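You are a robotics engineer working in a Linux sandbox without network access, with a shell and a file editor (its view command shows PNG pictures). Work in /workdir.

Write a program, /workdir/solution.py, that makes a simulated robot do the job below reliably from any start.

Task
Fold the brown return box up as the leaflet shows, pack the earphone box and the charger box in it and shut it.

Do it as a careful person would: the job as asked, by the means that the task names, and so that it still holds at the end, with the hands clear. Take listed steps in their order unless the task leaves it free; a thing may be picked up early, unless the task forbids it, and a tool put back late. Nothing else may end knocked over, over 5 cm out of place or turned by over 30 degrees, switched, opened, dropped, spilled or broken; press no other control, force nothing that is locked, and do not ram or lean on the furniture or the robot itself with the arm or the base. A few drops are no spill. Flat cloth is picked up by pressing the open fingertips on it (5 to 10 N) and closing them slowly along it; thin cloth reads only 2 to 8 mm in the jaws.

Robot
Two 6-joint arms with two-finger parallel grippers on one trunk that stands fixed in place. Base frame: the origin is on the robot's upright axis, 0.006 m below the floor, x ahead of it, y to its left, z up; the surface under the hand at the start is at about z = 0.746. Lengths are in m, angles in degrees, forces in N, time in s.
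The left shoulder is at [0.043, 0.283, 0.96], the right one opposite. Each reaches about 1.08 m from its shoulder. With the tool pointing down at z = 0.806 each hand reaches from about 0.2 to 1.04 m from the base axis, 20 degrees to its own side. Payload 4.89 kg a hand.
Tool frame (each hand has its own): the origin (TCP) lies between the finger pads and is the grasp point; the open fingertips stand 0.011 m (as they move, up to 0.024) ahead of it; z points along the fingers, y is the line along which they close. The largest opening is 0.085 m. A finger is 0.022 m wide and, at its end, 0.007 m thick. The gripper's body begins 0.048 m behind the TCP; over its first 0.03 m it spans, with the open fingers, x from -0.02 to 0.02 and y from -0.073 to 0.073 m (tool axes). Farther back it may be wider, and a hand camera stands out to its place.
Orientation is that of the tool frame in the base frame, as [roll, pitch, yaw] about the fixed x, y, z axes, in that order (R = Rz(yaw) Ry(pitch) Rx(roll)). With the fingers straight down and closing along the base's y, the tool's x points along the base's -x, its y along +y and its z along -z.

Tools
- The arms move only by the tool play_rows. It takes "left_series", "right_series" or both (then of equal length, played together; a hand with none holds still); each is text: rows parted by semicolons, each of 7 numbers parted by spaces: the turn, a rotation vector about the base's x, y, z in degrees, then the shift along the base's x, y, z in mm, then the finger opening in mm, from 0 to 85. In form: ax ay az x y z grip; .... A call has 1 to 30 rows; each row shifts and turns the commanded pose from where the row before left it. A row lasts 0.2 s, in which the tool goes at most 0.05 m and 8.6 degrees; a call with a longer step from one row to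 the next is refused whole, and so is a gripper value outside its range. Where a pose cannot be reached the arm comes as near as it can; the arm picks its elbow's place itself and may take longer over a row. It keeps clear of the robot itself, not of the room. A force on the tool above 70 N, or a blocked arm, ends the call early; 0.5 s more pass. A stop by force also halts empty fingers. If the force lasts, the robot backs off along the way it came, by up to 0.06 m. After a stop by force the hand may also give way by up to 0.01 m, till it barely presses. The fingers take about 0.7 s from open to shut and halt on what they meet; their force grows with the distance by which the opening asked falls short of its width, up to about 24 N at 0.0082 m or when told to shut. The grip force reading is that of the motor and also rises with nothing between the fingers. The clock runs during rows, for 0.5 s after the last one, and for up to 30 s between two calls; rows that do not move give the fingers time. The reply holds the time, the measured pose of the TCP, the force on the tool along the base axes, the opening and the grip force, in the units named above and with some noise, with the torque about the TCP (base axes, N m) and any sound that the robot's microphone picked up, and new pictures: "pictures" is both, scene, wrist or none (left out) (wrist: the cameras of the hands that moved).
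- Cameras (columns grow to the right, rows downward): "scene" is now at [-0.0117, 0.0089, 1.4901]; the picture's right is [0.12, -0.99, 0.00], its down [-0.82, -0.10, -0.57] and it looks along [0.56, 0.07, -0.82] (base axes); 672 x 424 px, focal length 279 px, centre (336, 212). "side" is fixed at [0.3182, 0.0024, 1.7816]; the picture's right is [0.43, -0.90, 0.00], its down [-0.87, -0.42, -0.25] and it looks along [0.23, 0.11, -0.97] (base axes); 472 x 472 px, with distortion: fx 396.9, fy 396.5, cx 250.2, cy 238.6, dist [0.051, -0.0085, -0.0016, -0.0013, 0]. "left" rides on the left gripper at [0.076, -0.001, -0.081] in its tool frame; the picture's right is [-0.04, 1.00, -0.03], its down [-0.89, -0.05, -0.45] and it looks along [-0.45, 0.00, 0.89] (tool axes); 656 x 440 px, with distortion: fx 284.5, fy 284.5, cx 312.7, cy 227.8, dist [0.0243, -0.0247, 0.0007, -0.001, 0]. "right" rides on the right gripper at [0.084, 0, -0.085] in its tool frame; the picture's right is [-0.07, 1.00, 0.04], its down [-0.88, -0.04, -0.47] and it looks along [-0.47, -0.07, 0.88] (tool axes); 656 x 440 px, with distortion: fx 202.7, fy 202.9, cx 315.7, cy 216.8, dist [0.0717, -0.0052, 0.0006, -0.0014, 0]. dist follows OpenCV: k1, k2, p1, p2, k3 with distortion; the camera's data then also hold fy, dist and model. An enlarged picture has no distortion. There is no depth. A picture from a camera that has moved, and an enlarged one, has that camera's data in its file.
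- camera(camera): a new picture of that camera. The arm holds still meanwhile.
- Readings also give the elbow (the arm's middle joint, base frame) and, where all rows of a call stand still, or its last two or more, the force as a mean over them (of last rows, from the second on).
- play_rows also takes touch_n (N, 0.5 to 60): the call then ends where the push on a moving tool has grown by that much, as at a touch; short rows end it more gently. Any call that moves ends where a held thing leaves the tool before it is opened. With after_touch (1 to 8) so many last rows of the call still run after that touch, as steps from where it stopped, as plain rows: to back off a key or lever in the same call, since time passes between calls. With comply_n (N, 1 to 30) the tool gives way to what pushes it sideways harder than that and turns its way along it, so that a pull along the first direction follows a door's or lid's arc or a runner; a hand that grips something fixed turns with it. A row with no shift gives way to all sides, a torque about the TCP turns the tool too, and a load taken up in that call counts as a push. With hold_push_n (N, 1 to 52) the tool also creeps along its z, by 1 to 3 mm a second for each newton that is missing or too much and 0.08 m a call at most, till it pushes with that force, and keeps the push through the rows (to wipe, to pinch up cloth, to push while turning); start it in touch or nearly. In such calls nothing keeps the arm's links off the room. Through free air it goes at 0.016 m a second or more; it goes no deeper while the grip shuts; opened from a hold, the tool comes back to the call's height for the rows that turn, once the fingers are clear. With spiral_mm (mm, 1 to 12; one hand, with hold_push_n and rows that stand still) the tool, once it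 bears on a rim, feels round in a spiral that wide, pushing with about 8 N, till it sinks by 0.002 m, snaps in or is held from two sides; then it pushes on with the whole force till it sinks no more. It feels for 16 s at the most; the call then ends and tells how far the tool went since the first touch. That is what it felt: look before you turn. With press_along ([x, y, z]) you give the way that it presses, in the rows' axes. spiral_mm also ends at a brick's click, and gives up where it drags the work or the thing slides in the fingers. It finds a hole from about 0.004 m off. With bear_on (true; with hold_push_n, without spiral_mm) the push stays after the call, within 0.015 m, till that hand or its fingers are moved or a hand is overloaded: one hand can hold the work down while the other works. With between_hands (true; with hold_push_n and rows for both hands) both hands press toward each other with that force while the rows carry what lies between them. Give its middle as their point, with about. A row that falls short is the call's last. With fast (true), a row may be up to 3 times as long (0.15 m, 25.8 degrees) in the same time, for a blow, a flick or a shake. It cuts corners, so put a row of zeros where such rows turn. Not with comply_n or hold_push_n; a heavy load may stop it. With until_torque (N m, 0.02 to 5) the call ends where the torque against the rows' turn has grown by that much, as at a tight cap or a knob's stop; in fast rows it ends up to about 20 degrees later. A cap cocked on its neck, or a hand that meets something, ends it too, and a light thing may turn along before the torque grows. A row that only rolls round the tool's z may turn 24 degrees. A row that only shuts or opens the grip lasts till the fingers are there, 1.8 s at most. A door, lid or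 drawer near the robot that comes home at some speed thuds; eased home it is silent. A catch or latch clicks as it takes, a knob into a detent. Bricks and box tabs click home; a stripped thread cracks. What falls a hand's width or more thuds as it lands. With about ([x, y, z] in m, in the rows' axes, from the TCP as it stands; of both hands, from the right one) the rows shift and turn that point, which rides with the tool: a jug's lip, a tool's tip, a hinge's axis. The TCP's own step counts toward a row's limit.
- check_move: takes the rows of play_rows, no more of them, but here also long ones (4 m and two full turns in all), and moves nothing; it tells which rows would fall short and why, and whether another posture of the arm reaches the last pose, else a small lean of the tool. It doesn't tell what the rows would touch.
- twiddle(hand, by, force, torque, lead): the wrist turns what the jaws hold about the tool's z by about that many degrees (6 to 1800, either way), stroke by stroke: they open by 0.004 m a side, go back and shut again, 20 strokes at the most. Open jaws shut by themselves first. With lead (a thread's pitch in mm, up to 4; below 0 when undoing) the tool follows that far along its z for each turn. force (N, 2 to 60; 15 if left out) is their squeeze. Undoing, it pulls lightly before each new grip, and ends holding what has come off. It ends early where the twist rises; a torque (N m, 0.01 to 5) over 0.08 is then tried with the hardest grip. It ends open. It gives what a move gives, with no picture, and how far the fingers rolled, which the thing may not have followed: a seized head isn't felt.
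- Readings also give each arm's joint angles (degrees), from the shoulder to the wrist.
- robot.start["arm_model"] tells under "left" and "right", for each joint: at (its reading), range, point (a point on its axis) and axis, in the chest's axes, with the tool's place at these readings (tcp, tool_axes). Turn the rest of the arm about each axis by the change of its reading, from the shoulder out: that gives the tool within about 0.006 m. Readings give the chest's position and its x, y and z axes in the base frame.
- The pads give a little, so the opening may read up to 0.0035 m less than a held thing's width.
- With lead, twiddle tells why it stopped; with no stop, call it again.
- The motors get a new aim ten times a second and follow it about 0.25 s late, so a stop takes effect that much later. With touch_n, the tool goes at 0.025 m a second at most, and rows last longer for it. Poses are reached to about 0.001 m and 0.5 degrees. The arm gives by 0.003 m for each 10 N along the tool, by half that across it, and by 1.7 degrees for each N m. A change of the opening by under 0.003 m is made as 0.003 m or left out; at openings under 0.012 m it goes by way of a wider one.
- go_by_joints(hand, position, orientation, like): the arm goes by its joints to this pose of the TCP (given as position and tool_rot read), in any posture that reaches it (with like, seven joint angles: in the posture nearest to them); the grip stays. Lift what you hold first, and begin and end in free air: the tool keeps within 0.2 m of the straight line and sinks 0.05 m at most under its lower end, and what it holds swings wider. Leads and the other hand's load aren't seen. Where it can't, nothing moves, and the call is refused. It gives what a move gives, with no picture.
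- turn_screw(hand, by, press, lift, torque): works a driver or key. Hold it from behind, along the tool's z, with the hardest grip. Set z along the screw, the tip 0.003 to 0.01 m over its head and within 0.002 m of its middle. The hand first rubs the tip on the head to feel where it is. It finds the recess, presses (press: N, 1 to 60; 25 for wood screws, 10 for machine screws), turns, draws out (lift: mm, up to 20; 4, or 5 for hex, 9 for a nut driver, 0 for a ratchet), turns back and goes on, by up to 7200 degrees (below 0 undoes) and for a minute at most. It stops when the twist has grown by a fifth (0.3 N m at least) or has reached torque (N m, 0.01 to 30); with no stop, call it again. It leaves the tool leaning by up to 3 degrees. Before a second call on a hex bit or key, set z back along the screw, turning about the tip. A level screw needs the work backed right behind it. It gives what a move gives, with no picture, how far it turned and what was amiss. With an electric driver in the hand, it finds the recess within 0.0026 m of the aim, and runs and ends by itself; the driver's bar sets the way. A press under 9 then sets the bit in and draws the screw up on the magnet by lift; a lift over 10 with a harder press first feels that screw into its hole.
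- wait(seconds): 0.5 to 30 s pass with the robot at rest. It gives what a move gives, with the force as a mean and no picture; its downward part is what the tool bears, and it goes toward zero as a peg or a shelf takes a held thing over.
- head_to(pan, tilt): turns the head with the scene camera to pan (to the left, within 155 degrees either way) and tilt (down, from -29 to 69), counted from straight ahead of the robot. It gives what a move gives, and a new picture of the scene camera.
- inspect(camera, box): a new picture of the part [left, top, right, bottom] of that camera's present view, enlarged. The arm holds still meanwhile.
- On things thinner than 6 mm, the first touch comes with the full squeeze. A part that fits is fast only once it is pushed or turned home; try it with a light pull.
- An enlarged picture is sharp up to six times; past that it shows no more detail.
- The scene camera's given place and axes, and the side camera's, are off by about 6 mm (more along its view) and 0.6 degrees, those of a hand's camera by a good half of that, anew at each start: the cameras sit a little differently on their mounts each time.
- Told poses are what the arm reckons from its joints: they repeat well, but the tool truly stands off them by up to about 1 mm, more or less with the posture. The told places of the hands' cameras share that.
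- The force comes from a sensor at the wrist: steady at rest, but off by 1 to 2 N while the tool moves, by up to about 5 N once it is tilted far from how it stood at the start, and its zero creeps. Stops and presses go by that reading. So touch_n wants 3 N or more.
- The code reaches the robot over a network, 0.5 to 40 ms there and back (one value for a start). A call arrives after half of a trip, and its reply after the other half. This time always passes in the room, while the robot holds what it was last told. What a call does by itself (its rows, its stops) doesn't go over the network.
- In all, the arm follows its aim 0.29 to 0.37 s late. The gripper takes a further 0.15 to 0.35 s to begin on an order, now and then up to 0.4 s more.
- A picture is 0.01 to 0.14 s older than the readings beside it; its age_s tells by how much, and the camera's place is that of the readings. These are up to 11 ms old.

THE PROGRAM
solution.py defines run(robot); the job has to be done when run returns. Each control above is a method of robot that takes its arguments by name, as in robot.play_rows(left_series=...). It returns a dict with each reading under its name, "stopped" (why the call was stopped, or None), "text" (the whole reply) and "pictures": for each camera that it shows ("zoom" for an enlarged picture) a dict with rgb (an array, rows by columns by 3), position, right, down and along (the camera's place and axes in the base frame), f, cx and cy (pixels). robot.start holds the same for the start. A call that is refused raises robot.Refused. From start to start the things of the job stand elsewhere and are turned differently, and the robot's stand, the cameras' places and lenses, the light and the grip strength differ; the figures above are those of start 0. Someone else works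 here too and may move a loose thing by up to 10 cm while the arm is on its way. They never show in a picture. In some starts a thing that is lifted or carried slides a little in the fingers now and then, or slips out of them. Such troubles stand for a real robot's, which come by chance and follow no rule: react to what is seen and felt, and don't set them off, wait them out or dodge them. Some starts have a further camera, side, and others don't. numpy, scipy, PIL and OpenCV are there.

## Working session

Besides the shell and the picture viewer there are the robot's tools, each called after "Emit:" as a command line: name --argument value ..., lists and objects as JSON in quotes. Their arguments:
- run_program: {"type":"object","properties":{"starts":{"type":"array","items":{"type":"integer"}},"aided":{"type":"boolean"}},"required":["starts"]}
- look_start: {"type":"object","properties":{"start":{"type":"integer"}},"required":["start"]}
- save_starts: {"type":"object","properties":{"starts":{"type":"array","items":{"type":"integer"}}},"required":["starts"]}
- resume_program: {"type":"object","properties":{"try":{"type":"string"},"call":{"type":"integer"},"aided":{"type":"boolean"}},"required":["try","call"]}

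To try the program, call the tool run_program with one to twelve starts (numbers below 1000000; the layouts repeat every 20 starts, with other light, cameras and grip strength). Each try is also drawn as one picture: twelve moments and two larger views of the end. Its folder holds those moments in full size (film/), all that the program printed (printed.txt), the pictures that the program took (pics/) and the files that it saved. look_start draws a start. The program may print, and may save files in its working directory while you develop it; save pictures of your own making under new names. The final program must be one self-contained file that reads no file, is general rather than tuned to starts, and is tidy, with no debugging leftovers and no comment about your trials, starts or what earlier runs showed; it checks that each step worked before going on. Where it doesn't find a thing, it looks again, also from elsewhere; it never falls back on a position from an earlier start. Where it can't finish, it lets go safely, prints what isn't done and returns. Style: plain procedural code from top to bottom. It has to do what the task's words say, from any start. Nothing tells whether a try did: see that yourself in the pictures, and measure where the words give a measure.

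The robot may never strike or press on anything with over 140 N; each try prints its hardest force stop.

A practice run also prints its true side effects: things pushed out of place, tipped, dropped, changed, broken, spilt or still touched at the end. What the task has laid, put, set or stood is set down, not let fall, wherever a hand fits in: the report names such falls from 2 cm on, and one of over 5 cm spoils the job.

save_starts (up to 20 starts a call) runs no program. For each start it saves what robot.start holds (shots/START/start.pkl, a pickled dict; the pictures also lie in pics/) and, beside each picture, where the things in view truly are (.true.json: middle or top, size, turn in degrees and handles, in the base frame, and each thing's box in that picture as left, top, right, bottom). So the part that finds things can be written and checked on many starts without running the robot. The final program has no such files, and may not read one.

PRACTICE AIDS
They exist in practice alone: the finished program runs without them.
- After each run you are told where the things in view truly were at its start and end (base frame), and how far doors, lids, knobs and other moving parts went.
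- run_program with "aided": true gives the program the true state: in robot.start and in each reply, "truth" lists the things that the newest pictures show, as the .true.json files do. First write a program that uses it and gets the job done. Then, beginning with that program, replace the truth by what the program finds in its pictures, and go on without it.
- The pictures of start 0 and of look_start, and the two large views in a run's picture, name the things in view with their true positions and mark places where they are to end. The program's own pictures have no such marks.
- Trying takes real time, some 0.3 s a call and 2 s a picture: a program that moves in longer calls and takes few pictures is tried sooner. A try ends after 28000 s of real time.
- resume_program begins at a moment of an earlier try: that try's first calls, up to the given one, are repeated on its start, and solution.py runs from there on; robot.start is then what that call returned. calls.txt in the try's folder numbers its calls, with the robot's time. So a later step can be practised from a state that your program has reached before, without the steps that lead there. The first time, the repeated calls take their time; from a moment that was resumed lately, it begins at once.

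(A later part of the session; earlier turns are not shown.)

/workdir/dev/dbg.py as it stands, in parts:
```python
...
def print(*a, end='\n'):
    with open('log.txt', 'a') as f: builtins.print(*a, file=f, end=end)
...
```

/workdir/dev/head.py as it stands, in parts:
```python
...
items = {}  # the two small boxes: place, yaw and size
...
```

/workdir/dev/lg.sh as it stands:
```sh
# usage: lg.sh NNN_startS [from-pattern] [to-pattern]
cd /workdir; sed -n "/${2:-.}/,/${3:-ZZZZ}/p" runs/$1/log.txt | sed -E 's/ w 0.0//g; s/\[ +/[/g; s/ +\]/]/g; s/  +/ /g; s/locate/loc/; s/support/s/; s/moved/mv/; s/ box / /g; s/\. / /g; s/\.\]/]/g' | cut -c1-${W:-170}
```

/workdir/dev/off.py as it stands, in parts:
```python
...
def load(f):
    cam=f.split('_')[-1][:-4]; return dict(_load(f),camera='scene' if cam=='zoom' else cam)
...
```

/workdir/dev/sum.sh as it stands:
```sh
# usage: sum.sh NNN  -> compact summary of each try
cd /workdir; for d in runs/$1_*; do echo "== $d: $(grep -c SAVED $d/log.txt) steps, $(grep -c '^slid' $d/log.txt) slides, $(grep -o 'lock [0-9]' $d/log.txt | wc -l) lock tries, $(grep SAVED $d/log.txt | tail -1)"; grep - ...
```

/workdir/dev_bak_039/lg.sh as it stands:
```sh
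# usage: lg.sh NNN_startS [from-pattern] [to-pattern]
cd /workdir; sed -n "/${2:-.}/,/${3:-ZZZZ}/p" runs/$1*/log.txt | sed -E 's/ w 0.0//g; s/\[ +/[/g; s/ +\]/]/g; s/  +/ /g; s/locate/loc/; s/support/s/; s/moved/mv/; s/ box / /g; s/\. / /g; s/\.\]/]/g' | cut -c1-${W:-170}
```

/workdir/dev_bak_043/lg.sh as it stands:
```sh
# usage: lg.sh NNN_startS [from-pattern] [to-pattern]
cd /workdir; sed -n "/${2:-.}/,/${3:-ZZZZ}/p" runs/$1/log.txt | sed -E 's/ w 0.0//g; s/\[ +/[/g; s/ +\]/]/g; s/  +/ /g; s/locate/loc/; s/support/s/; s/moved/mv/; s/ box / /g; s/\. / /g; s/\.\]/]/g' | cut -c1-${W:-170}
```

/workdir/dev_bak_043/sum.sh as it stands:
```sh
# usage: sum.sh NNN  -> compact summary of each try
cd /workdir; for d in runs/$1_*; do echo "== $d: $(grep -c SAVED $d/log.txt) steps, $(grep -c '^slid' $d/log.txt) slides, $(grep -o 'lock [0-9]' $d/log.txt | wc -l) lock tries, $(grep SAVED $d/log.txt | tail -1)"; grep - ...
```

View /workdir/tmp/leaflets.png

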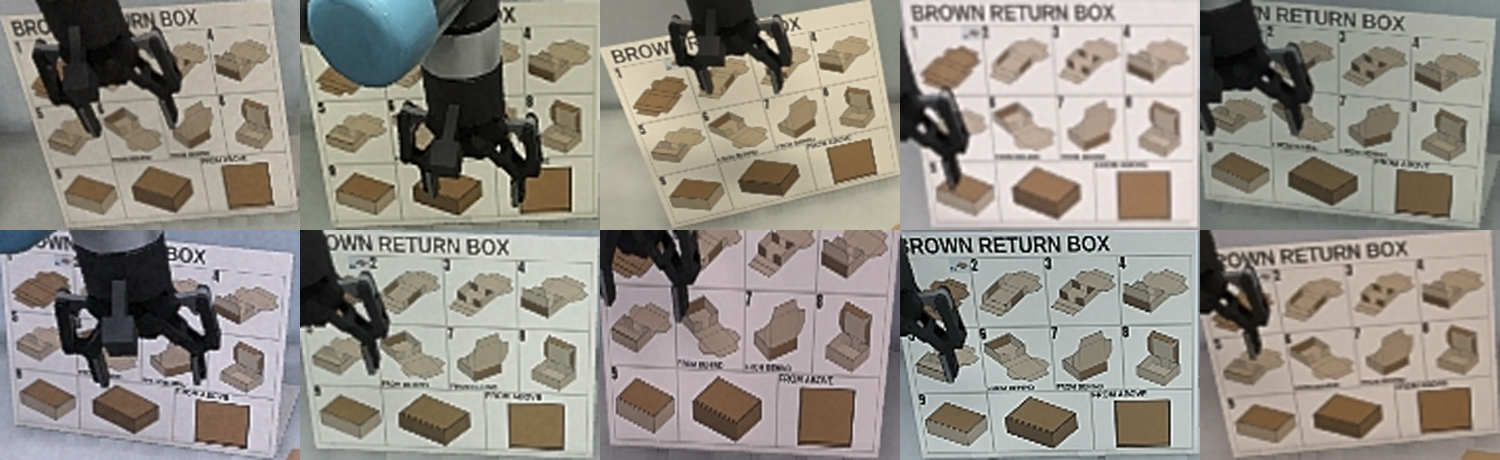

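Emit:
run_program --starts '[11,20,22,24,26,27,32,35]' --aided true

```text
start 11: the program ran to its end; ended at 855 s after 368 calls; force stops 0; side effects: none; picture: runs/044_start11/film.png
truly, at the start (base frame, m): brown return box middle [0.531, -0.046, 0.74], turned -117.0 degrees; earphone box middle [0.518, 0.257, 0.747], turned 129.0 degrees; brown return box inside top [0.533, -0.047, 0.741], turned -117.0 degrees; charger box middle [0.464, -0.262, 0.747], turned -83.0 degrees; brown return box right lid wing middle [0.661, -0.225, 0.74], turned to 0.0 degrees (shut 90.0, open 0.0); brown return box lid flap middle [0.784, -0.176, 0.74], turned to 0.0 degrees (shut 90.0, open 0.0); leaflet middle [0.924, 0.22, 0.871], turned -100.0 degrees; brown return box lid middle [0.704, -0.135, 0.74], turned to 0.0 degrees (shut 90.0, open 0.0); brown return box right back ear middle [0.568, -0.19, 0.74], turned to 0.0 degrees (shut 90.0, open 0.0); brown return box back wall middle [0.62, -0.092, 0.74], turned to -0.0 degrees (shut 90.0, open 0.0); brown return box left side middle [0.582, 0.053, 0.74], turned to -0.0 degrees (shut 90.0, open 0.0); brown return box left front ear middle [0.494, 0.097, 0.74], turned to -0.0 degrees (shut 90.0, open 0.0); brown return box left back ear middle [0.67, 0.008, 0.74], turned to 0.0 degrees (shut 90.0, open 0.0); brown return box left lid wing middle [0.752, -0.047, 0.74], turned to 0.0 degrees (shut 90.0, open 0.0); green plug middle [0.559, 0.517, 0.743], turned -134.0 degrees; brown return box right side middle [0.48, -0.145, 0.74], turned to -0.0 degrees (shut 90.0, open 0.0)
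truly, at the end (base frame, m): brown return box middle [0.507, -0.042, 0.74], turned -100.0 degrees; green lead middle [0.435, 0.57, 0.741]; green plug middle [0.559, 0.517, 0.743], turned -134.0 degrees; brown return box right side middle [0.492, -0.125, 0.767], turned to 89.3 degrees (shut 90.0, open 0.0); brown return box right lid wing middle [0.497, -0.117, 0.773], turned to 102.1 degrees (shut 90.0, open 0.0); green plug middle [0.55, 0.631, 0.743], turned -86.0 degrees; brown return box right front ear middle [0.428, -0.084, 0.767], turned to 89.6 degrees (shut 90.0, open 0.0); teal t-shirt middle [0.615, -0.65, 0.778], its own corners (two of the hem, then the upper outer ends) [[0.605, -0.615, 0.744], [0.59, -0.637, 0.744], [0.628, -0.724, 0.744], [0.555, -0.546, 0.744]], the middle of its top edge [0.647, -0.597, 0.746], 19% lying open; brown return box right back ear middle [0.566, -0.108, 0.767], turned to 89.5 degrees (shut 90.0, open 0.0); returns basket middle [0.61, -0.644, 0.762], turned -94.0 degrees; brown return box wall top middle [0.438, -0.029, 0.794], turned to 89.2 degrees (shut 90.0, open 0.0); brown return box lid middle [0.514, -0.043, 0.793], turned to 92.4 degrees (shut 90.0, open 0.0); black plug middle [0.596, 0.692, 0.743], turned -111.0 degrees; brown return box lid flap middle [0.446, -0.031, 0.771], turned to 87.3 degrees (shut 90.0, open 0.0); brown return box inner wall middle [0.442, -0.03, 0.767], turned to 90.0 degrees (shut 90.0, open 0.0); brown return box front wall middle [0.435, -0.029, 0.767], turned to 89.5 degrees (shut 90.0, open 0.0)
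truly, parts that move: brown return box right lid wing turns from 90 (shut) to 0 (open) degrees: 0 at the start, 0 to 172 on the way, 102.1 at the end; brown return box lid flap turns from 90 (shut) to 0 (open) degrees: 0 at the start, 0 to 111.8 on the way, 87.3 at the end; brown return box lid turns from 90 (shut) to 0 (open) degrees: 0 at the start, -0.7 to 92.4 on the way, 92.4 at the end; brown return box right back ear turns from 90 (shut) to 0 (open) degrees: 0 at the start, -76.8 to 163.6 on the way, 89.5 at the end; brown return box back wall turns from 90 (shut) to 0 (open) degrees: -0 at the start, -0.3 to 90.5 on the way, 87.7 at the end; brown return box left side turns from 90 (shut) to 0 (open) degrees: -0 at the start, -0 to 160.1 on the way, 89.3 at the end; brown return box left front ear turns from 90 (shut) to 0 (open) degrees: -0 at the start, -76.3 to 156.6 on the way, 89.6 at the end; brown return box left back ear turns from 90 (shut) to 0 (open) degrees: 0 at the start, -75.8 to 161.3 on the way, 89.5 at the end

start 20: the program ran to its end; ended at 767 s after 322 calls; force stops 0; side effects: none; picture: runs/044_start20/film.png
truly, at the start (base frame, m): brown return box middle [0.496, 0.003, 0.747], turned -57.0 degrees; earphone box middle [0.547, 0.316, 0.755], turned -47.0 degrees; brown return box inside top [0.498, 0.004, 0.749], turned -57.0 degrees; charger box middle [0.524, -0.229, 0.755], turned -95.0 degrees; brown return box left back ear middle [0.523, 0.149, 0.747], turned to 0.0 degrees (shut 90.0, open 0.0); brown return box left lid wing middle [0.618, 0.197, 0.747], turned to 0.0 degrees (shut 90.0, open 0.0); brown return box left side middle [0.438, 0.093, 0.747], turned to -0.0 degrees (shut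 90.0, open 0.0); brown return box back wall middle [0.584, 0.06, 0.747], turned to -0.0 degrees (shut 90.0, open 0.0); brown return box right side middle [0.555, -0.087, 0.747], turned to -0.0 degrees (shut 90.0, open 0.0); brown return box lid middle [0.668, 0.115, 0.747], turned to 0.0 degrees (shut 90.0, open 0.0); brown return box right back ear middle [0.64, -0.031, 0.747], turned to 0.0 degrees (shut 90.0, open 0.0); brown return box right front ear middle [0.472, -0.141, 0.747], turned to -0.0 degrees (shut 90.0, open 0.0); brown return box lid flap middle [0.747, 0.166, 0.747], turned to 0.0 degrees (shut 90.0, open 0.0); brown return box left front ear middle [0.355, 0.039, 0.747], turned to -0.0 degrees (shut 90.0, open 0.0); brown return box right lid wing middle [0.723, 0.036, 0.747], turned to 0.0 degrees (shut 90.0, open 0.0); green plug middle [0.617, 0.498, 0.751], turned -81.0 degrees
truly, at the end (base frame, m): brown return box middle [0.558, 0.009, 0.747], turned -90.0 degrees; earphone box middle [0.547, 0.316, 0.755], turned -47.0 degrees; brown return box inside top [0.56, 0.009, 0.749], turned -90.0 degrees; charger box middle [0.524, -0.229, 0.755], turned -95.0 degrees; green lead middle [0.495, 0.563, 0.748]; green plug middle [0.617, 0.498, 0.751], turned -81.0 degrees; green plug middle [0.626, 0.606, 0.751], turned -92.0 degrees; brown return box left front ear middle [0.485, 0.061, 0.777], turned to 89.5 degrees (shut 90.0, open 0.0); brown return box left side middle [0.558, 0.088, 0.777], turned to 89.7 degrees (shut 90.0, open 0.0); brown return box right side middle [0.558, -0.069, 0.777], turned to 89.7 degrees (shut 90.0, open 0.0); brown return box right front ear middle [0.486, -0.043, 0.777], turned to 89.6 degrees (shut 90.0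, open 0.0); black lead middle [0.491, 0.746, 0.748]; brown return box wall top middle [0.485, 0.009, 0.805], turned to 93.6 degrees (shut 90.0, open 0.0)
truly, parts that move: brown return box left back ear turns from 90 (shut) to 0 (open) degrees: 0 at the start, -77.1 to 162.2 on the way, 86.5 at the end; brown return box left lid wing turns from 90 (shut) to 0 (open) degrees: 0 at the start, 0 to 172 on the way, 102.7 at the end; brown return box left side turns from 90 (shut) to 0 (open) degrees: -0 at the start, -0 to 160.6 on the way, 89.7 at the end; brown return box back wall turns from 90 (shut) to 0 (open) degrees: -0 at the start, -0.2 to 88.9 on the way, 5.4 at the end; brown return box right side turns from 90 (shut) to 0 (open) degrees: -0 at the start, -0 to 160.4 on the way, 89.7 at the end; brown return box lid turns from 90 (shut) to 0 (open) degrees: 0 at the start, -1.4 to 0.1 on the way, -1.4 at the end; brown return box right back ear turns from 90 (shut) to 0 (open) degrees: 0 at the start, -76.2 to 161.7 on the way, 86.4 at the end; brown return box right front ear turns from 90 (shut) to 0 (open) degrees: -0 at the start, -76.5 to 157.5 on the way, 89.6 at the end

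start 22: the program ran to its end; ended at 913 s after 367 calls; force stops 0; side effects: none; picture: runs/044_start22/film.png
truly, at the start (base frame, m): brown return box middle [0.54, 0.098, 0.746], turned -101.0 degrees; earphone box middle [0.625, 0.422, 0.754], turned 65.0 degrees; brown return box inside top [0.542, 0.097, 0.748], turned -101.0 degrees; charger box middle [0.619, -0.115, 0.754], turned 178.0 degrees; brown return box right side middle [0.518, -0.02, 0.746], turned to -0.0 degrees (shut 90.0, open 0.0); brown return box right back ear middle [0.616, -0.038, 0.746], turned to 0.0 degrees (shut 90.0, open 0.0); green plug middle [0.611, 0.649, 0.75], turned -90.0 degrees; green plug middle [0.616, 0.668, 0.75], turned -99.0 degrees; brown return box right front ear middle [0.42, -0.002, 0.746], turned to -0.0 degrees (shut 90.0, open 0.0); brown return box right lid wing middle [0.716, -0.045, 0.746], turned to 0.0 degrees (shut 90.0, open 0.0); brown return box left side middle [0.562, 0.215, 0.746], turned to -0.0 degrees (shut 90.0, open 0.0); brown return box back wall middle [0.639, 0.079, 0.746], turned to -0.0 degrees (shut 90.0, open 0.0); green lead middle [0.488, 0.676, 0.747]; brown return box left front ear middle [0.463, 0.233, 0.746], turned to -0.0 degrees (shut 90.0, open 0.0); brown return box left back ear middle [0.659, 0.197, 0.746], turned to 0.0 degrees (shut 90.0, open 0.0); brown return box front wall middle [0.442, 0.116, 0.746], turned to -0.0 degrees (shut 90.0, open 0.0)
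truly, at the end (base frame, m): brown return box middle [0.559, 0.051, 0.746], turned -94.0 degrees; earphone box middle [0.625, 0.422, 0.754], turned 65.0 degrees; brown return box inside top [0.561, 0.051, 0.748], turned -94.0 degrees; charger box middle [0.619, -0.115, 0.754], turned 178.0 degrees; brown return box left front ear middle [0.494, 0.118, 0.774], turned to 89.6 degrees (shut 90.0, open 0.0); brown return box left side middle [0.566, 0.143, 0.774], turned to 89.8 degrees (shut 90.0, open 0.0); green lead middle [0.488, 0.676, 0.747]; brown return box wall top middle [0.489, 0.057, 0.801], turned to 94.0 degrees (shut 90.0, open 0.0); green plug middle [0.611, 0.649, 0.75], turned -90.0 degrees; brown return box front wall middle [0.486, 0.057, 0.774], turned to 89.5 degrees (shut 90.0, open 0.0); brown return box inner wall middle [0.493, 0.056, 0.774], turned to 85.2 degrees (shut 90.0, open 0.0); teal t-shirt middle [0.746, -0.492, 0.785], its own corners (two of the hem, then the upper outer ends) [[0.734, -0.458, 0.751], [0.72, -0.482, 0.751], [0.765, -0.565, 0.75], [0.678, -0.395, 0.75]], the middle of its top edge [0.774, -0.437, 0.753], 19% lying open; green plug middle [0.616, 0.668, 0.75], turned -99.0 degrees; brown return box left back ear middle [0.635, 0.109, 0.774], turned to 86.2 degrees (shut 90.0, open 0.0); returns basket middle [0.741, -0.487, 0.769], turned -89.0 degrees
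truly, parts that move: brown return box right side turns from 90 (shut) to 0 (open) degrees: -0 at the start, -0 to 160.1 on the way, 89.8 at the end; brown return box right back ear turns from 90 (shut) to 0 (open) degrees: 0 at the start, -75.7 to 163.5 on the way, 87.2 at the end; brown return box right front ear turns from 90 (shut) to 0 (open) degrees: -0 at the start, -76 to 158.3 on the way, 89.6 at the end; brown return box right lid wing turns from 90 (shut) to 0 (open) degrees: 0 at the start, 0 to 172 on the way, 103.1 at the end; brown return box left side turns from 90 (shut) to 0 (open) degrees: -0 at the start, -0 to 160.3 on the way, 89.8 at the end; brown return box back wall turns from 90 (shut) to 0 (open) degrees: -0 at the start, -0.3 to 88.9 on the way, 12.5 at the end; brown return box left front ear turns from 90 (shut) to 0 (open) degrees: -0 at the start, -76.6 to 155 on the way, 89.6 at the end; brown return box left back ear turns from 90 (shut) to 0 (open) degrees: 0 at the start, -76.3 to 161.3 on the way, 86.2 at the end

start 24: the program ran to its end; ended at 863 s after 369 calls; force stops 0; side effects: none; picture: runs/044_start24/film.png
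truly, at the start (base frame, m): brown return box middle [0.575, 0.032, 0.748], turned -81.0 degrees; earphone box middle [0.455, 0.37, 0.755], turned -97.0 degrees; brown return box inside top [0.576, 0.032, 0.749], turned -81.0 degrees; charger box middle [0.57, -0.204, 0.756], turned -42.0 degrees; brown return box left side middle [0.555, 0.15, 0.748], turned to 0.0 degrees (shut 90.0, open 0.0); brown return box left back ear middle [0.649, 0.166, 0.748], turned to 0.0 degrees (shut 90.0, open 0.0); brown return box left front ear middle [0.457, 0.134, 0.748], turned to -0.0 degrees (shut 90.0, open 0.0); brown return box right back ear middle [0.688, -0.071, 0.748], turned to 0.0 degrees (shut 90.0, open 0.0); brown return box right side middle [0.594, -0.087, 0.748], turned to 0.0 degrees (shut 90.0, open 0.0); brown return box right lid wing middle [0.779, -0.045, 0.748], turned to 0.0 degrees (shut 90.0, open 0.0); brown return box left lid wing middle [0.743, 0.171, 0.748], turned to 0.0 degrees (shut 90.0, open 0.0); brown return box right front ear middle [0.497, -0.103, 0.748], turned to -0.0 degrees (shut 90.0, open 0.0); brown return box back wall middle [0.669, 0.047, 0.748], turned to -0.0 degrees (shut 90.0, open 0.0); brown return box front wall middle [0.48, 0.016, 0.748], turned to -0.0 degrees (shut 90.0, open 0.0); brown return box wall top middle [0.452, 0.011, 0.748], turned to -0.0 degrees (shut 90.0, open 0.0); green plug middle [0.558, 0.567, 0.751], turned -83.0 degrees
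truly, at the end (base frame, m): brown return box middle [0.528, 0.023, 0.748], turned -90.0 degrees; green lead middle [0.451, 0.627, 0.749]; brown return box left side middle [0.528, 0.118, 0.773], turned to 90.0 degrees (shut 90.0, open 0.0); brown return box left lid wing middle [0.532, 0.112, 0.78], turned to 95.7 degrees (shut 90.0, open 0.0); green plug middle [0.591, 0.637, 0.751], turned -115.0 degrees; teal t-shirt middle [0.723, -0.53, 0.786], its own corners (two of the hem, then the upper outer ends) [[0.71, -0.496, 0.752], [0.697, -0.52, 0.752], [0.744, -0.602, 0.751], [0.653, -0.433, 0.751]], the middle of its top edge [0.75, -0.475, 0.754], 19% lying open; brown return box right side middle [0.529, -0.072, 0.773], turned to 90.0 degrees (shut 90.0, open 0.0); returns basket middle [0.718, -0.524, 0.768], turned -88.0 degrees; brown return box right lid wing middle [0.533, -0.063, 0.78], turned to 102.3 degrees (shut 90.0, open 0.0); brown return box wall top middle [0.461, 0.023, 0.798], turned to 93.9 degrees (shut 90.0, open 0.0); black plug middle [0.544, 0.719, 0.751], turned -80.0 degrees
truly, parts that move: brown return box left side turns from 90 (shut) to 0 (open) degrees: 0 at the start, 0 to 160 on the way, 90 at the end; brown return box left back ear turns from 90 (shut) to 0 (open) degrees: 0 at the start, -75.7 to 160.9 on the way, 89.4 at the end; brown return box left front ear turns from 90 (shut) to 0 (open) degrees: -0 at the start, -75.9 to 157.5 on the way, 89.6 at the end; brown return box right back ear turns from 90 (shut) to 0 (open) degrees: 0 at the start, -74.5 to 161.3 on the way, 89.4 at the end; brown return box right side turns from 90 (shut) to 0 (open) degrees: 0 at the start, 0 to 159.6 on the way, 90 at the end; brown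 return box right lid wing turns from 90 (shut) to 0 (open) degrees: 0 at the start, 0 to 172 on the way, 102.3 at the end; brown return box left lid wing turns from 90 (shut) to 0 (open) degrees: 0 at the start, 0 to 172 on the way, 95.7 at the end; brown return box right front ear turns from 90 (shut) to 0 (open) degrees: -0 at the start, -74.6 to 157 on the way, 89.6 at the end

start 26: the program ran to its end; ended at 767 s after 322 calls; force stops 0; side effects: none; picture: runs/044_start26/film.png
truly, at the start (base frame, m): brown return box middle [0.487, 0.116, 0.737], turned -68.0 degrees; earphone box middle [0.498, 0.411, 0.745], turned 150.0 degrees; brown return box inside top [0.489, 0.116, 0.739], turned -68.0 degrees; charger box middle [0.513, -0.137, 0.745], turned 127.0 degrees; brown return box right side middle [0.529, 0.012, 0.737], turned to -0.0 degrees (shut 90.0, open 0.0); brown return box right back ear middle [0.622, 0.05, 0.737], turned to 0.0 degrees (shut 90.0, open 0.0); brown return box right front ear middle [0.437, -0.026, 0.737], turned to -0.0 degrees (shut 90.0, open 0.0); brown return box left lid wing middle [0.639, 0.286, 0.737], turned to 0.0 degrees (shut 90.0, open 0.0); brown return box back wall middle [0.583, 0.154, 0.737], turned to -0.0 degrees (shut 90.0, open 0.0); brown return box front wall middle [0.391, 0.077, 0.737], turned to -0.0 degrees (shut 90.0, open 0.0); brown return box right lid wing middle [0.715, 0.099, 0.737], turned to 0.0 degrees (shut 90.0, open 0.0); brown return box wall top middle [0.361, 0.065, 0.737], turned to -0.0 degrees (shut 90.0, open 0.0); brown return box left back ear middle [0.538, 0.257, 0.737], turned to 0.0 degrees (shut 90.0, open 0.0); brown return box lid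 flap middle [0.761, 0.227, 0.737], turned to 0.0 degrees (shut 90.0, open 0.0); brown return box inner wall middle [0.332, 0.053, 0.737], turned to -0.0 degrees (shut 90.0, open 0.0); brown return box lid middle [0.674, 0.191, 0.737], turned to 0.0 degrees (shut 90.0, open 0.0)
truly, at the end (base frame, m): brown return box middle [0.548, 0.071, 0.737], turned -85.0 degrees; earphone box middle [0.498, 0.411, 0.745], turned 150.0 degrees; brown return box inside top [0.55, 0.071, 0.739], turned -85.0 degrees; charger box middle [0.513, -0.137, 0.745], turned 127.0 degrees; brown return box lid flap middle [0.839, 0.096, 0.771], turned to 0.1 degrees (shut 90.0, open 0.0); brown return box right lid wing middle [0.754, 0.015, 0.779], turned to 103.1 degrees (shut 90.0, open 0.0); brown return box lid middle [0.747, 0.088, 0.757], turned to -0.3 degrees (shut 90.0, open 0.0); brown return box left lid wing middle [0.741, 0.162, 0.779], turned to 103.1 degrees (shut 90.0, open 0.0); brown return box right back ear middle [0.625, 0.024, 0.766], turned to 86.7 degrees (shut 90.0, open 0.0); brown return box back wall middle [0.651, 0.08, 0.742], turned to 9.1 degrees (shut 90.0, open 0.0); brown return box left back ear middle [0.616, 0.131, 0.766], turned to 86.3 degrees (shut 90.0, open 0.0); brown return box right side middle [0.555, -0.012, 0.766], turned to 90.0 degrees (shut 90.0, open 0.0); leaflet middle [0.966, 0.337, 0.869], turned -79.0 degrees; brown return box left side middle [0.541, 0.154, 0.766], turned to 90.0 degrees (shut 90.0, open 0.0); brown return box left front ear middle [0.472, 0.12, 0.766], turned to 89.6 degrees (shut 90.0, open 0.0); green plug middle [0.562, 0.616, 0.741], turned -116.0 degrees
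truly, parts that move: brown return box right side turns from 90 (shut) to 0 (open) degrees: -0 at the start, -0 to 160 on the way, 90 at the end; brown return box right back ear turns from 90 (shut) to 0 (open) degrees: 0 at the start, -75.3 to 162.2 on the way, 86.7 at the end; brown return box right front ear turns from 90 (shut) to 0 (open) degrees: -0 at the start, -75.7 to 157.1 on the way, 89.6 at the end; brown return box left lid wing turns from 90 (shut) to 0 (open) degrees: 0 at the start, 0 to 172 on the way, 103.1 at the end; brown return box back wall turns from 90 (shut) to 0 (open) degrees: -0 at the start, -0.1 to 88.1 on the way, 9.1 at the end; brown return box front wall turns from 90 (shut) to 0 (open) degrees: -0 at the start, -0.1 to 90.5 on the way, 89.5 at the end; brown return box right lid wing turns from 90 (shut) to 0 (open) degrees: 0 at the start, 0 to 172 on the way, 103.1 at the end; brown return box wall top turns from 90 (shut) to 0 (open) degrees: -0 at the start, -0.3 to 96.7 on the way, 93.9 at the end

start 27: the program ran to its end; ended at 886 s after 376 calls; force stops 0; side effects: none; picture: runs/044_start27/film.png
truly, at the start (base frame, m): brown return box middle [0.466, -0.011, 0.738], turned -86.0 degrees; earphone box middle [0.401, 0.253, 0.745], turned -80.0 degrees; brown return box inside top [0.468, -0.011, 0.739], turned -86.0 degrees; charger box middle [0.525, -0.25, 0.745], turned 172.0 degrees; brown return box left back ear middle [0.553, 0.101, 0.738], turned to 0.0 degrees (shut 90.0, open 0.0); brown return box left lid wing middle [0.647, 0.096, 0.738], turned to 0.0 degrees (shut 90.0, open 0.0); brown return box left side middle [0.459, 0.095, 0.738], turned to -0.0 degrees (shut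 90.0, open 0.0); brown return box back wall middle [0.561, -0.005, 0.738], turned to -0.0 degrees (shut 90.0, open 0.0); brown return box lid middle [0.651, 0.001, 0.738], turned to 0.0 degrees (shut 90.0, open 0.0); brown return box left front ear middle [0.365, 0.089, 0.738], turned to -0.0 degrees (shut 90.0, open 0.0); leaflet middle [0.884, 0.293, 0.869], turned -77.0 degrees; brown return box lid flap middle [0.736, 0.007, 0.738], turned to 0.0 degrees (shut 90.0, open 0.0); brown return box right back ear middle [0.567, -0.111, 0.738], turned to 0.0 degrees (shut 90.0, open 0.0); brown return box front wall middle [0.371, -0.018, 0.738], turned to -0.0 degrees (shut 90.0, open 0.0); brown return box right lid wing middle [0.66, -0.094, 0.738], turned to 0.0 degrees (shut 90.0, open 0.0); brown return box right side middle [0.473, -0.117, 0.738], turned to -0.0 degrees (shut 90.0, open 0.0)
truly, at the end (base frame, m): brown return box middle [0.462, 0.003, 0.738], turned -90.0 degrees; green plug middle [0.452, 0.535, 0.741], turned -133.0 degrees; green lead middle [0.355, 0.617, 0.739]; green plug middle [0.495, 0.615, 0.741], turned -109.0 degrees; brown return box left side middle [0.462, 0.084, 0.763], turned to 90.0 degrees (shut 90.0, open 0.0); black plug middle [0.502, 0.686, 0.741], turned -118.0 degrees; brown return box left lid wing middle [0.466, 0.078, 0.77], turned to 95.7 degrees (shut 90.0, open 0.0); brown return box right side middle [0.462, -0.077, 0.763], turned to 90.0 degrees (shut 90.0, open 0.0); brown return box right lid wing middle [0.466, -0.069, 0.77], turned to 102.5 degrees (shut 90.0, open 0.0); black lead middle [0.366, 0.718, 0.739]; teal t-shirt middle [0.705, -0.584, 0.776], its own corners (two of the hem, then the upper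 outer ends) [[0.689, -0.551, 0.742], [0.678, -0.576, 0.742], [0.73, -0.655, 0.741], [0.628, -0.492, 0.741]], the middle of its top edge [0.728, -0.527, 0.743], 19% lying open; brown return box right front ear middle [0.396, -0.05, 0.763], turned to 89.6 degrees (shut 90.0, open 0.0); returns basket middle [0.699, -0.579, 0.759], turned -84.0 degrees
truly, parts that move: brown return box left back ear turns from 90 (shut) to 0 (open) degrees: 0 at the start, -76.3 to 162.4 on the way, 89.5 at the end; brown return box left lid wing turns from 90 (shut) to 0 (open) degrees: 0 at the start, 0 to 172 on the way, 95.7 at the end; brown return box left side turns from 90 (shut) to 0 (open) degrees: -0 at the start, -0 to 160.2 on the way, 90 at the end; brown return box back wall turns from 90 (shut) to 0 (open) degrees: -0 at the start, -0 to 90.5 on the way, 87.5 at the end; brown return box lid turns from 90 (shut) to 0 (open) degrees: 0 at the start, -0.2 to 92 on the way, 92 at the end; brown return box left front ear turns from 90 (shut) to 0 (open) degrees: -0 at the start, -76.8 to 157.3 on the way, 89.6 at the end; brown return box lid flap turns from 90 (shut) to 0 (open) degrees: 0 at the start, 0 to 112 on the way, 87.6 at the end; brown return box right back ear turns from 90 (shut) to 0 (open) degrees: 0 at the start, -75.6 to 160.2 on the way, 89.5 at the end

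start 32: the program ran to its end; ended at 949 s after 411 calls; force stops 0; side effects: none; picture: runs/044_start32/film.png
truly, at the start (base frame, m): brown return box middle [0.515, -0.064, 0.748], turned -111.0 degrees; earphone box middle [0.517, 0.19, 0.756], turned 156.0 degrees; brown return box inside top [0.517, -0.064, 0.75], turned -111.0 degrees; charger box middle [0.485, -0.284, 0.756], turned 75.0 degrees; brown return box left side middle [0.558, 0.048, 0.748], turned to -0.0 degrees (shut 90.0, open 0.0); brown return box left back ear middle [0.65, 0.013, 0.748], turned to 0.0 degrees (shut 90.0, open 0.0); brown return box left front ear middle [0.464, 0.084, 0.748], turned to -0.0 degrees (shut 90.0, open 0.0); brown return box left lid wing middle [0.74, -0.033, 0.748], turned to 0.0 degrees (shut 90.0, open 0.0); brown return box right back ear middle [0.565, -0.211, 0.748], turned to 0.0 degrees (shut 90.0, open 0.0); brown return box back wall middle [0.609, -0.099, 0.748], turned to -0.0 degrees (shut 90.0, open 0.0); brown return box front wall middle [0.421, -0.028, 0.748], turned to -0.0 degrees (shut 90.0, open 0.0); brown return box right lid wing middle [0.663, -0.236, 0.748], turned to 0.0 degrees (shut 90.0, open 0.0); brown return box right side middle [0.473, -0.176, 0.748], turned to -0.0 degrees (shut 90.0, open 0.0); leaflet middle [0.907, 0.184, 0.879], turned -104.0 degrees; brown return box wall top middle [0.392, -0.017, 0.748], turned to -0.0 degrees (shut 90.0, open 0.0); brown return box inner wall middle [0.364, -0.006, 0.748], turned to 0.0 degrees (shut 90.0, open 0.0)
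truly, at the end (base frame, m): brown return box middle [0.457, -0.041, 0.748], turned -92.0 degrees; green lead middle [0.459, 0.53, 0.749]; black lead middle [0.465, 0.593, 0.751]; green plug middle [0.584, 0.524, 0.752], turned -87.0 degrees; brown return box right side middle [0.454, -0.134, 0.776], turned to 90.0 degrees (shut 90.0, open 0.0); green plug middle [0.589, 0.561, 0.752], turned -85.0 degrees; brown return box right lid wing middle [0.458, -0.125, 0.782], turned to 102.0 degrees (shut 90.0, open 0.0); black plug middle [0.565, 0.591, 0.751], turned -55.0 degrees; brown return box right front ear middle [0.385, -0.1, 0.776], turned to 89.6 degrees (shut 90.0, open 0.0); brown return box wall top middle [0.387, -0.039, 0.803], turned to 94.0 degrees (shut 90.0, open 0.0); brown return box lid middle [0.464, -0.042, 0.803], turned to 92.5 degrees (shut 90.0, open 0.0); black plug middle [0.598, 0.66, 0.751], turned -70.0 degrees; brown return box left side middle [0.46, 0.051, 0.776], turned to 89.9 degrees (shut 90.0, open 0.0); teal t-shirt middle [0.633, -0.68, 0.786], its own corners (two of the hem, then the upper outer ends) [[0.623, -0.645, 0.752], [0.607, -0.668, 0.752], [0.647, -0.753, 0.752], [0.571, -0.577, 0.751]], the middle of its top edge [0.664, -0.627, 0.754], 19% lying open; brown return box left lid wing middle [0.464, 0.044, 0.782], turned to 95.8 degrees (shut 90.0, open 0.0); brown return box lid flap middle [0.395, -0.039, 0.779], turned to 87.3 degrees (shut 90.0, open 0.0)
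truly, parts that move: brown return box left side turns from 90 (shut) to 0 (open) degrees: -0 at the start, -0 to 160.2 on the way, 89.9 at the end; brown return box left back ear turns from 90 (shut) to 0 (open) degrees: 0 at the start, -76 to 164.8 on the way, 89.5 at the end; brown return box left front ear turns from 90 (shut) to 0 (open) degrees: -0 at the start, -76.2 to 158.2 on the way, 89.6 at the end; brown return box left lid wing turns from 90 (shut) to 0 (open) degrees: 0 at the start, 0 to 172 on the way, 95.8 at the end; brown return box right back ear turns from 90 (shut) to 0 (open) degrees: 0 at the start, -77.7 to 162.8 on the way, 89.5 at the end; brown return box back wall turns from 90 (shut) to 0 (open) degrees: -0 at the start, -0.2 to 90.4 on the way, 87.7 at the end; brown return box front wall turns from 90 (shut) to 0 (open) degrees: -0 at the start, -0.1 to 90.5 on the way, 89.5 at the end; brown return box right lid wing turns from 90 (shut) to 0 (open) degrees: 0 at the start, 0 to 172 on the way, 102 at the end

start 35: the program ran to its end; ended at 868 s after 371 calls; force stops 0; side effects: none; picture: runs/044_start35/film.png
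truly, at the start (base frame, m): brown return box middle [0.517, 0.0, 0.734], turned -94.0 degrees; earphone box middle [0.442, 0.229, 0.741], turned 141.0 degrees; brown return box inside top [0.519, 0.0, 0.735], turned -94.0 degrees; charger box middle [0.526, -0.217, 0.741], turned 137.0 degrees; brown return box right side middle [0.509, -0.112, 0.734], turned to -0.0 degrees (shut 90.0, open 0.0); brown return box right back ear middle [0.612, -0.12, 0.734], turned to 0.0 degrees (shut 90.0, open 0.0); brown return box left side middle [0.526, 0.112, 0.734], turned to -0.0 degrees (shut 90.0, open 0.0); brown return box left back ear middle [0.629, 0.104, 0.734], turned to 0.0 degrees (shut 90.0, open 0.0); brown return box right front ear middle [0.407, -0.104, 0.734], turned to -0.0 degrees (shut 90.0, open 0.0); brown return box back wall middle [0.622, -0.008, 0.734], turned to -0.0 degrees (shut 90.0, open 0.0); brown return box left front ear middle [0.424, 0.12, 0.734], turned to -0.0 degrees (shut 90.0, open 0.0); brown return box right lid wing middle [0.718, -0.117, 0.734], turned to 0.0 degrees (shut 90.0, open 0.0); brown return box left lid wing middle [0.733, 0.084, 0.734], turned to 0.0 degrees (shut 90.0, open 0.0); brown return box front wall middle [0.413, 0.008, 0.734], turned to -0.0 degrees (shut 90.0, open 0.0); brown return box wall top middle [0.381, 0.011, 0.734], turned to -0.0 degrees (shut 90.0, open 0.0); brown return box lid middle [0.722, -0.016, 0.734], turned to 0.0 degrees (shut 90.0, open 0.0)
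truly, at the end (base frame, m): brown return box middle [0.511, -0.001, 0.734], turned -94.0 degrees; green lead middle [0.443, 0.558, 0.735]; green plug middle [0.571, 0.513, 0.737], turned -100.0 degrees; green plug middle [0.571, 0.578, 0.737], turned -97.0 degrees; black lead middle [0.439, 0.693, 0.735]; brown return box right side middle [0.506, -0.085, 0.762], turned to 89.9 degrees (shut 90.0, open 0.0); black plug middle [0.557, 0.668, 0.737], turned -78.0 degrees; brown return box right lid wing middle [0.51, -0.077, 0.768], turned to 102.3 degrees (shut 90.0, open 0.0); brown return box left side middle [0.517, 0.083, 0.762], turned to 90.0 degrees (shut 90.0, open 0.0); brown return box left lid wing middle [0.52, 0.076, 0.768], turned to 95.7 degrees (shut 90.0, open 0.0); brown return box right front ear middle [0.434, -0.052, 0.762], turned to 89.6 degrees (shut 90.0, open 0.0)
truly, parts that move: brown return box right side turns from 90 (shut) to 0 (open) degrees: -0 at the start, -0 to 160.5 on the way, 89.9 at the end; brown return box right back ear turns from 90 (shut) to 0 (open) degrees: 0 at the start, -76.8 to 161.5 on the way, 89.5 at the end; brown return box left side turns from 90 (shut) to 0 (open) degrees: -0 at the start, -0 to 160.3 on the way, 90 at the end; brown return box left back ear turns from 90 (shut) to 0 (open) degrees: 0 at the start, -76.2 to 161.1 on the way, 89.5 at the end; brown return box right front ear turns from 90 (shut) to 0 (open) degrees: -0 at the start, -77 to 155.6 on the way, 89.6 at the end; brown return box back wall turns from 90 (shut) to 0 (open) degrees: -0 at the start, -0.1 to 90.4 on the way, 87.8 at the end; brown return box left front ear turns from 90 (shut) to 0 (open) degrees: -0 at the start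, -76.4 to 156.6 on the way, 89.6 at the end; brown return box right lid wing turns from 90 (shut) to 0 (open) degrees: 0 at the start, 0 to 172 on the way, 102.3 at the end
```

```bash
cd /workdir; sh dev/sum.sh 044 5; grep -h "^room" runs/044_start{20,22,26}/log.txt | uniq; W=220 sh dev/lg.sh 044_start26 "SAVED step5" | sed -n '10,22p'
```

```text
== runs/044_start11: 9 steps, 1 slides, 1 lock tries, SAVED step8 t=854.7
157:  side 0.80  bw=87 l=92 ls=89 rs=89 fw=84 iw=90 lw=104 rw=105 f=88
== runs/044_start20: 7 steps, 1 slides, 1 lock tries, SAVED step6 t=766.1
TEXT t=662 right hand out of reach, approached as far as the arm can: row 20 (row 20: joint 3 at its end (1 is at the shoulder); short by 0.01 m and 1
TEXT t=663 right hand out of reach, approached as far as the arm can: row 1 (row 1: joint 3 at its end (1 is at the shoulder); short by 0.011 m and 1.
TEXT t=679 right hand out of reach, approached as far as the arm can: row 3 (row 3: joint 3 at its end (1 is at the shoulder); short by 0.006 m and 0.
TEXT t=679 right hand out of reach, approached as far as the arm can: row 1 (row 1: joint 3 at its end (1 is at the shoulder); short by 0.011 m and 0.
TEXT t=705 right hand out of reach, approached as far as the arm can: row 1 (row 1: joint 3 at its end (1 is at the shoulder); short by 0.02 m and 0.0
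== runs/044_start22: 7 steps, 4 slides, 0 lock tries, SAVED step6 t=911.5
TROUBLE the edge has slipped off the fingertip
TEXT t=800 right hand out of reach, approached as far as the arm can: row 2 (row 2: joint 3 at its end (1 is at the shoulder); short by 0.021 m and 0.
TROUBLE a place is out of reach
TEXT t=801 right hand out of reach, approached as far as the arm can: row 1 (row 1: joint 3 at its end (1 is at the shoulder); short by 0.02 m and 0.0
TEXT t=802 right hand out of reach, approached as far as the arm can: row 1 (row 1: joint 3 at its end (1 is at the shoulder); short by 0.034 m and 0.
== runs/044_start24: 9 steps, 1 slides, 1 lock tries, SAVED step8 t=863.2
157:  side 0.75  bw=86 l=92 ls=89 rs=90 fw=85 iw=90 lw=102 rw=103 f=88
== runs/044_start26: 7 steps, 2 slides, 1 lock tries, SAVED step6 t=767.3
TEXT t=691 right hand out of reach, approached as far as the arm can: row 20 (row 20: joint 3 at its end (1 is at the shoulder); short by 0.009 m and 
TEXT t=692 right hand out of reach, approached as far as the arm can: row 1 (row 1: joint 3 at its end (1 is at the shoulder); short by 0.042 m and 6.
TEXT t=698 right hand out of reach, approached as far as the arm can: row 1 (row 1: joint 3 at its end (1 is at the shoulder); short by 0.021 m and 0.
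TROUBLE a place is out of reach
TEXT t=699 right hand out of reach, approached as far as the arm can: row 1 (row 1: joint 3 at its end (1 is at the shoulder); short by 0.034 m and 0.
== runs/044_start27: 9 steps, 1 slides, 1 lock tries, SAVED step8 t=885.7
157:  side 0.88  bw=87 l=92 ls=90 rs=90 fw=85 iw=90 lw=100 rw=102 f=88
== runs/044_start32: 9 steps, 3 slides, 1 lock tries, SAVED step8 t=948.6
TROUBLE the inner wall's tabs do not hold
177:  side 0.98  bw=87 l=91 ls=90 rs=90 fw=88 iw=90 lw=104 rw=104 f=88
== runs/044_start35: 9 steps, 0 slides, 1 lock tries, SAVED step8 t=868.0
152:  side 0.91  bw=87 l=91 ls=90 rs=89 fw=85 iw=90 lw=104 rw=106 f=88
room: cost 589 at 497 3 33 -> 8 at 560 10 0
room: cost 33 at 561 8 0 -> 26 at 520 0 0
room: cost 33 at 560 8 0 -> 26 at 520 0 0
room: cost 8 at 561 8 0 -> 1 at 520 0 0
room: cost 119 at 540 96 -11 -> 22 at 560 100 -4
room: cost 47 at 560 99 -4 -> 33 at 510 80 4
room: cost 46 at 560 99 -3 -> 28 at 520 40 0
room: cost 27 at 519 40 0 -> 7 at 550 40 0
room: cost 33 at 551 40 0 -> 13 at 560 50 -4
room: cost 38 at 560 49 -4 -> 28 at 520 40 0
room: cost 13 at 561 49 -4 -> 3 at 520 40 0
room: cost 136 at 487 114 22 -> 9 at 510 90 0
room: cost 34 at 510 88 0 -> 12 at 550 70 4
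room: cost 37 at 549 70 4 -> 29 at 560 100 -8
room: cost 12 at 549 70 5 -> 8 at 500 80 0
 loc 25 0.97/0.99 0.94/0.87 0.94/0.88 mv [-0.1 0.1] 0.0 => T [1.1 0.7 -0.9] 0 0 | est bw=6 ls=90 rs=90 fw=86 iw=90 lw=103 rw=104
 shape {'right wing': np.float64(103.70631901281668)} [0 -4935 -4911 -4776 -4502 -4102 -3559 -2900 -2168 -1352 -503 -66]
 loc 25 0.95/0.94 mv [-0.1 -0.1] -0.0 => T [2.3 0.7 8.1] 0 6 bw=6 rlw=103 | est ls=90 rs=90 fw=85 iw=90 lw=103 rw=104
 TEXT t=691 right hand out of reach, approached as far as the arm can: row 20 (row 20: joint 3 at its end (1 is at the shoulder); short by 0.009 m and 1.0 degrees)
 TEXT t=692 right hand out of reach, approached as far as the arm can: row 1 (row 1: joint 3 at its end (1 is at the shoulder); short by 0.042 m and 6.0 degrees)
 TEXT t=698 right hand out of reach, approached as far as the arm can: row 1 (row 1: joint 3 at its end (1 is at the shoulder); short by 0.021 m and 0.0 degrees)
TROUBLE a place is out of reach
 T [1.3 0.8 -0.9] 0 0 
 TEXT t=699 right hand out of reach, approached as far as the arm can: row 1 (row 1: joint 3 at its end (1 is at the shoulder); short by 0.034 m and 0.0 degrees)
 TEXT t=699 right hand out of reach, approached as far as the arm can: row 1 (row 1: joint 3 at its end (1 is at the shoulder); short by 0.028 m and 0.0 degrees)
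TROUBLE a place is out of reach
 T [1.3 0.8 -0.9] 0 0 
 TEXT t=700 right hand out of reach, approached as far as the arm can: row 1 (row 1: joint 3 at its end (1 is at the shoulder); short by 0.023 m and 0.0 degrees)
```

```bash
cd /workdir && python3 - <<'E'
import pickle,numpy as np
np.set_printoptions(precision=3,suppress=True)
S=pickle.load(open('shots/0/start.pkl','rb'))
m=S['arm_model']['right']
for k,v in m.items():
    if isinstance(v,list) and isinstance(v[0],dict):
        for j in v: print(j)
    else: print(k,v)
E
W=220 sh dev/lg.sh 044_start20 "SAVED step5" | sed -n '13,24p';  W=220 sh dev/lg.sh 044_start22 "SAVED step0" | grep -B4 -A3 "slipped off"
```

```text
at [9.47, 3.32, 0.0, 108.37, 111.76, 90.0, 9.48]
range [[-170.0, 170.0], [-95.0, 112.0], [0.0, 0.0], [2.0, 164.0], [-66.0, 273.0], [-170.0, 170.0], [-175.0, 175.0]]
point [[0.06, -0.42, 0.0], [0.0373, -0.2839, 0.0], [0.0373, -0.2839, 0.0], [0.0832, -0.409, 0.4243], [0.4424, -0.3491, 0.2794], [0.4215, -0.2238, 0.2794], [0.5203, -0.2073, 0.1795]]
axis [[0.0, 0.0, 1.0], [-0.1646, 0.9864, 0.0], [0.0, 0.0, 0.0], [-0.1646, 0.9864, 0.0], [0.1646, -0.9864, 0.0], [-0.9864, -0.1646, -0.0011], [0.0011, 0.0001, -1.0]]
slides [False, False, False, False, False, False, False]
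tcp [0.5204, -0.2073, 0.0375]
tool_axes [[-1.0, 0.0001, -0.0011], [0.0001, 1.0, 0.0001], [0.0011, 0.0001, -1.0]]
 TEXT t=662 right hand out of reach, approached as far as the arm can: row 20 (row 20: joint 3 at its end (1 is at the shoulder); short by 0.01 m and 1.0 degrees)
 TEXT t=663 right hand out of reach, approached as far as the arm can: row 1 (row 1: joint 3 at its end (1 is at the shoulder); short by 0.011 m and 1.0 degrees)
squeeze -3.5 floor -0.9 t=670 | r [330 -39.9 -0.2] err [3.3 0.1 0.7] F [13.9 2.6 0.2]
arc t=676 | r [303.5 -40 43.9] err [2.5 0.1 3.7] F [6.2 -0.5 5.7]
 TEXT t=679 right hand out of reach, approached as far as the arm can: row 3 (row 3: joint 3 at its end (1 is at the shoulder); short by 0.006 m and 0.0 degrees)
 TEXT t=679 right hand out of reach, approached as far as the arm can: row 1 (row 1: joint 3 at its end (1 is at the shoulder); short by 0.011 m and 0.0 degrees)
 TEXT t=705 right hand out of reach, approached as far as the arm can: row 1 (row 1: joint 3 at its end (1 is at the shoulder); short by 0.02 m and 0.0 degrees)
TROUBLE a place is out of reach
 T [1 1.2 -0.4] -0 0 lf=65
 TEXT t=706 right hand out of reach, approached as far as the arm can: row 1 (row 1: joint 3 at its end (1 is at the shoulder); short by 0.012 m and 0.0 degrees)
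 TEXT t=707 right hand out of reach, approached as far as the arm can: row 1 (row 1: joint 3 at its end (1 is at the shoulder); short by 0.036 m and 1.0 degrees)
 TEXT t=707 right hand out of reach, approached as far as the arm can: row 1 (row 1: joint 3 at its end (1 is at the shoulder); short by 0.024 m and 0.0 degrees)
 loc 25 0.83/0.87 mv [0 0] 0.0 => T [0.3 0.8 -0.5] 0 0 | est ls=90 rs=89
squeeze -3.5 floor -1.7 t=389 | l [-201.4 -0.4 -2.4] err [-10.5 -0.2 -0.7] F [-33.7 -3.4 1.5]
arc t=394 | l [-158.7 -0 45.6] err [1.8 0.1 1.9] F [-0.3 -0 -0.7]
 loc 25 0.85/0.76 0.86/0.64 0.86/0.56 0.88/0.66 0.90/0.67 0.91/0.69 0.95/0.82 0.96/0.99 mv [-0 -0.3] 0.0 => T [0.3 1 0.5] 0 0 | est ls=90 rs=89
TROUBLE the edge has slipped off the fingertip
 T [0.3 1 0.5] 0 0 
 loc 25 0.96/1.00 mv [-0 -0] -0.0 => T [0.3 1 0.5] 0 0 | est ls=90 rs=89
 find earphone 25 0.85 s 1.00 => err [-1.1 -0.9 -0.3 -0.4 -0.4]
--
squeeze -15.5 floor -1.7 t=838 | r [302.9 -40.3 0.4] err [0.1 -0.4 2.1] F [2.8 -1.8 4.4]
arc t=844 | r [282.5 -40 25.6] err [-0.2 -0.1 -0.2] F [1.4 -0.1 -1.2]
 loc 25 0.96/1.00 0.96/0.98 0.97/0.97 mv [-1.2 0.2] -0.1 => T [1.2 1.2 -0.5] 0 0 | est bw=10 ls=89 rs=89 fw=88 iw=90 lw=103 rw=102 f=64
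 shape {'flap': np.float64(64.27084511367623)} [0 -1480 -654 -303 -559 -622 -513 -216 -92 -863 -1846 -3006]
TROUBLE the edge has slipped off the fingertip
 T [1.2 1.2 -0.5] 0 0 
 loc 25 0.95/0.93 mv [0.5 -0.2] 0.0 => T [1.8 1.4 13.5] 0 10 | est ls=89 rs=90 fw=86 iw=90 lw=102 rw=103 f=65
 TEXT t=873 right hand out of reach, approached as far as the arm can: row 25 (row 25: joint 3 at its end (1 is at the shoulder); short by 0.026 m and 3.0 degrees)
```

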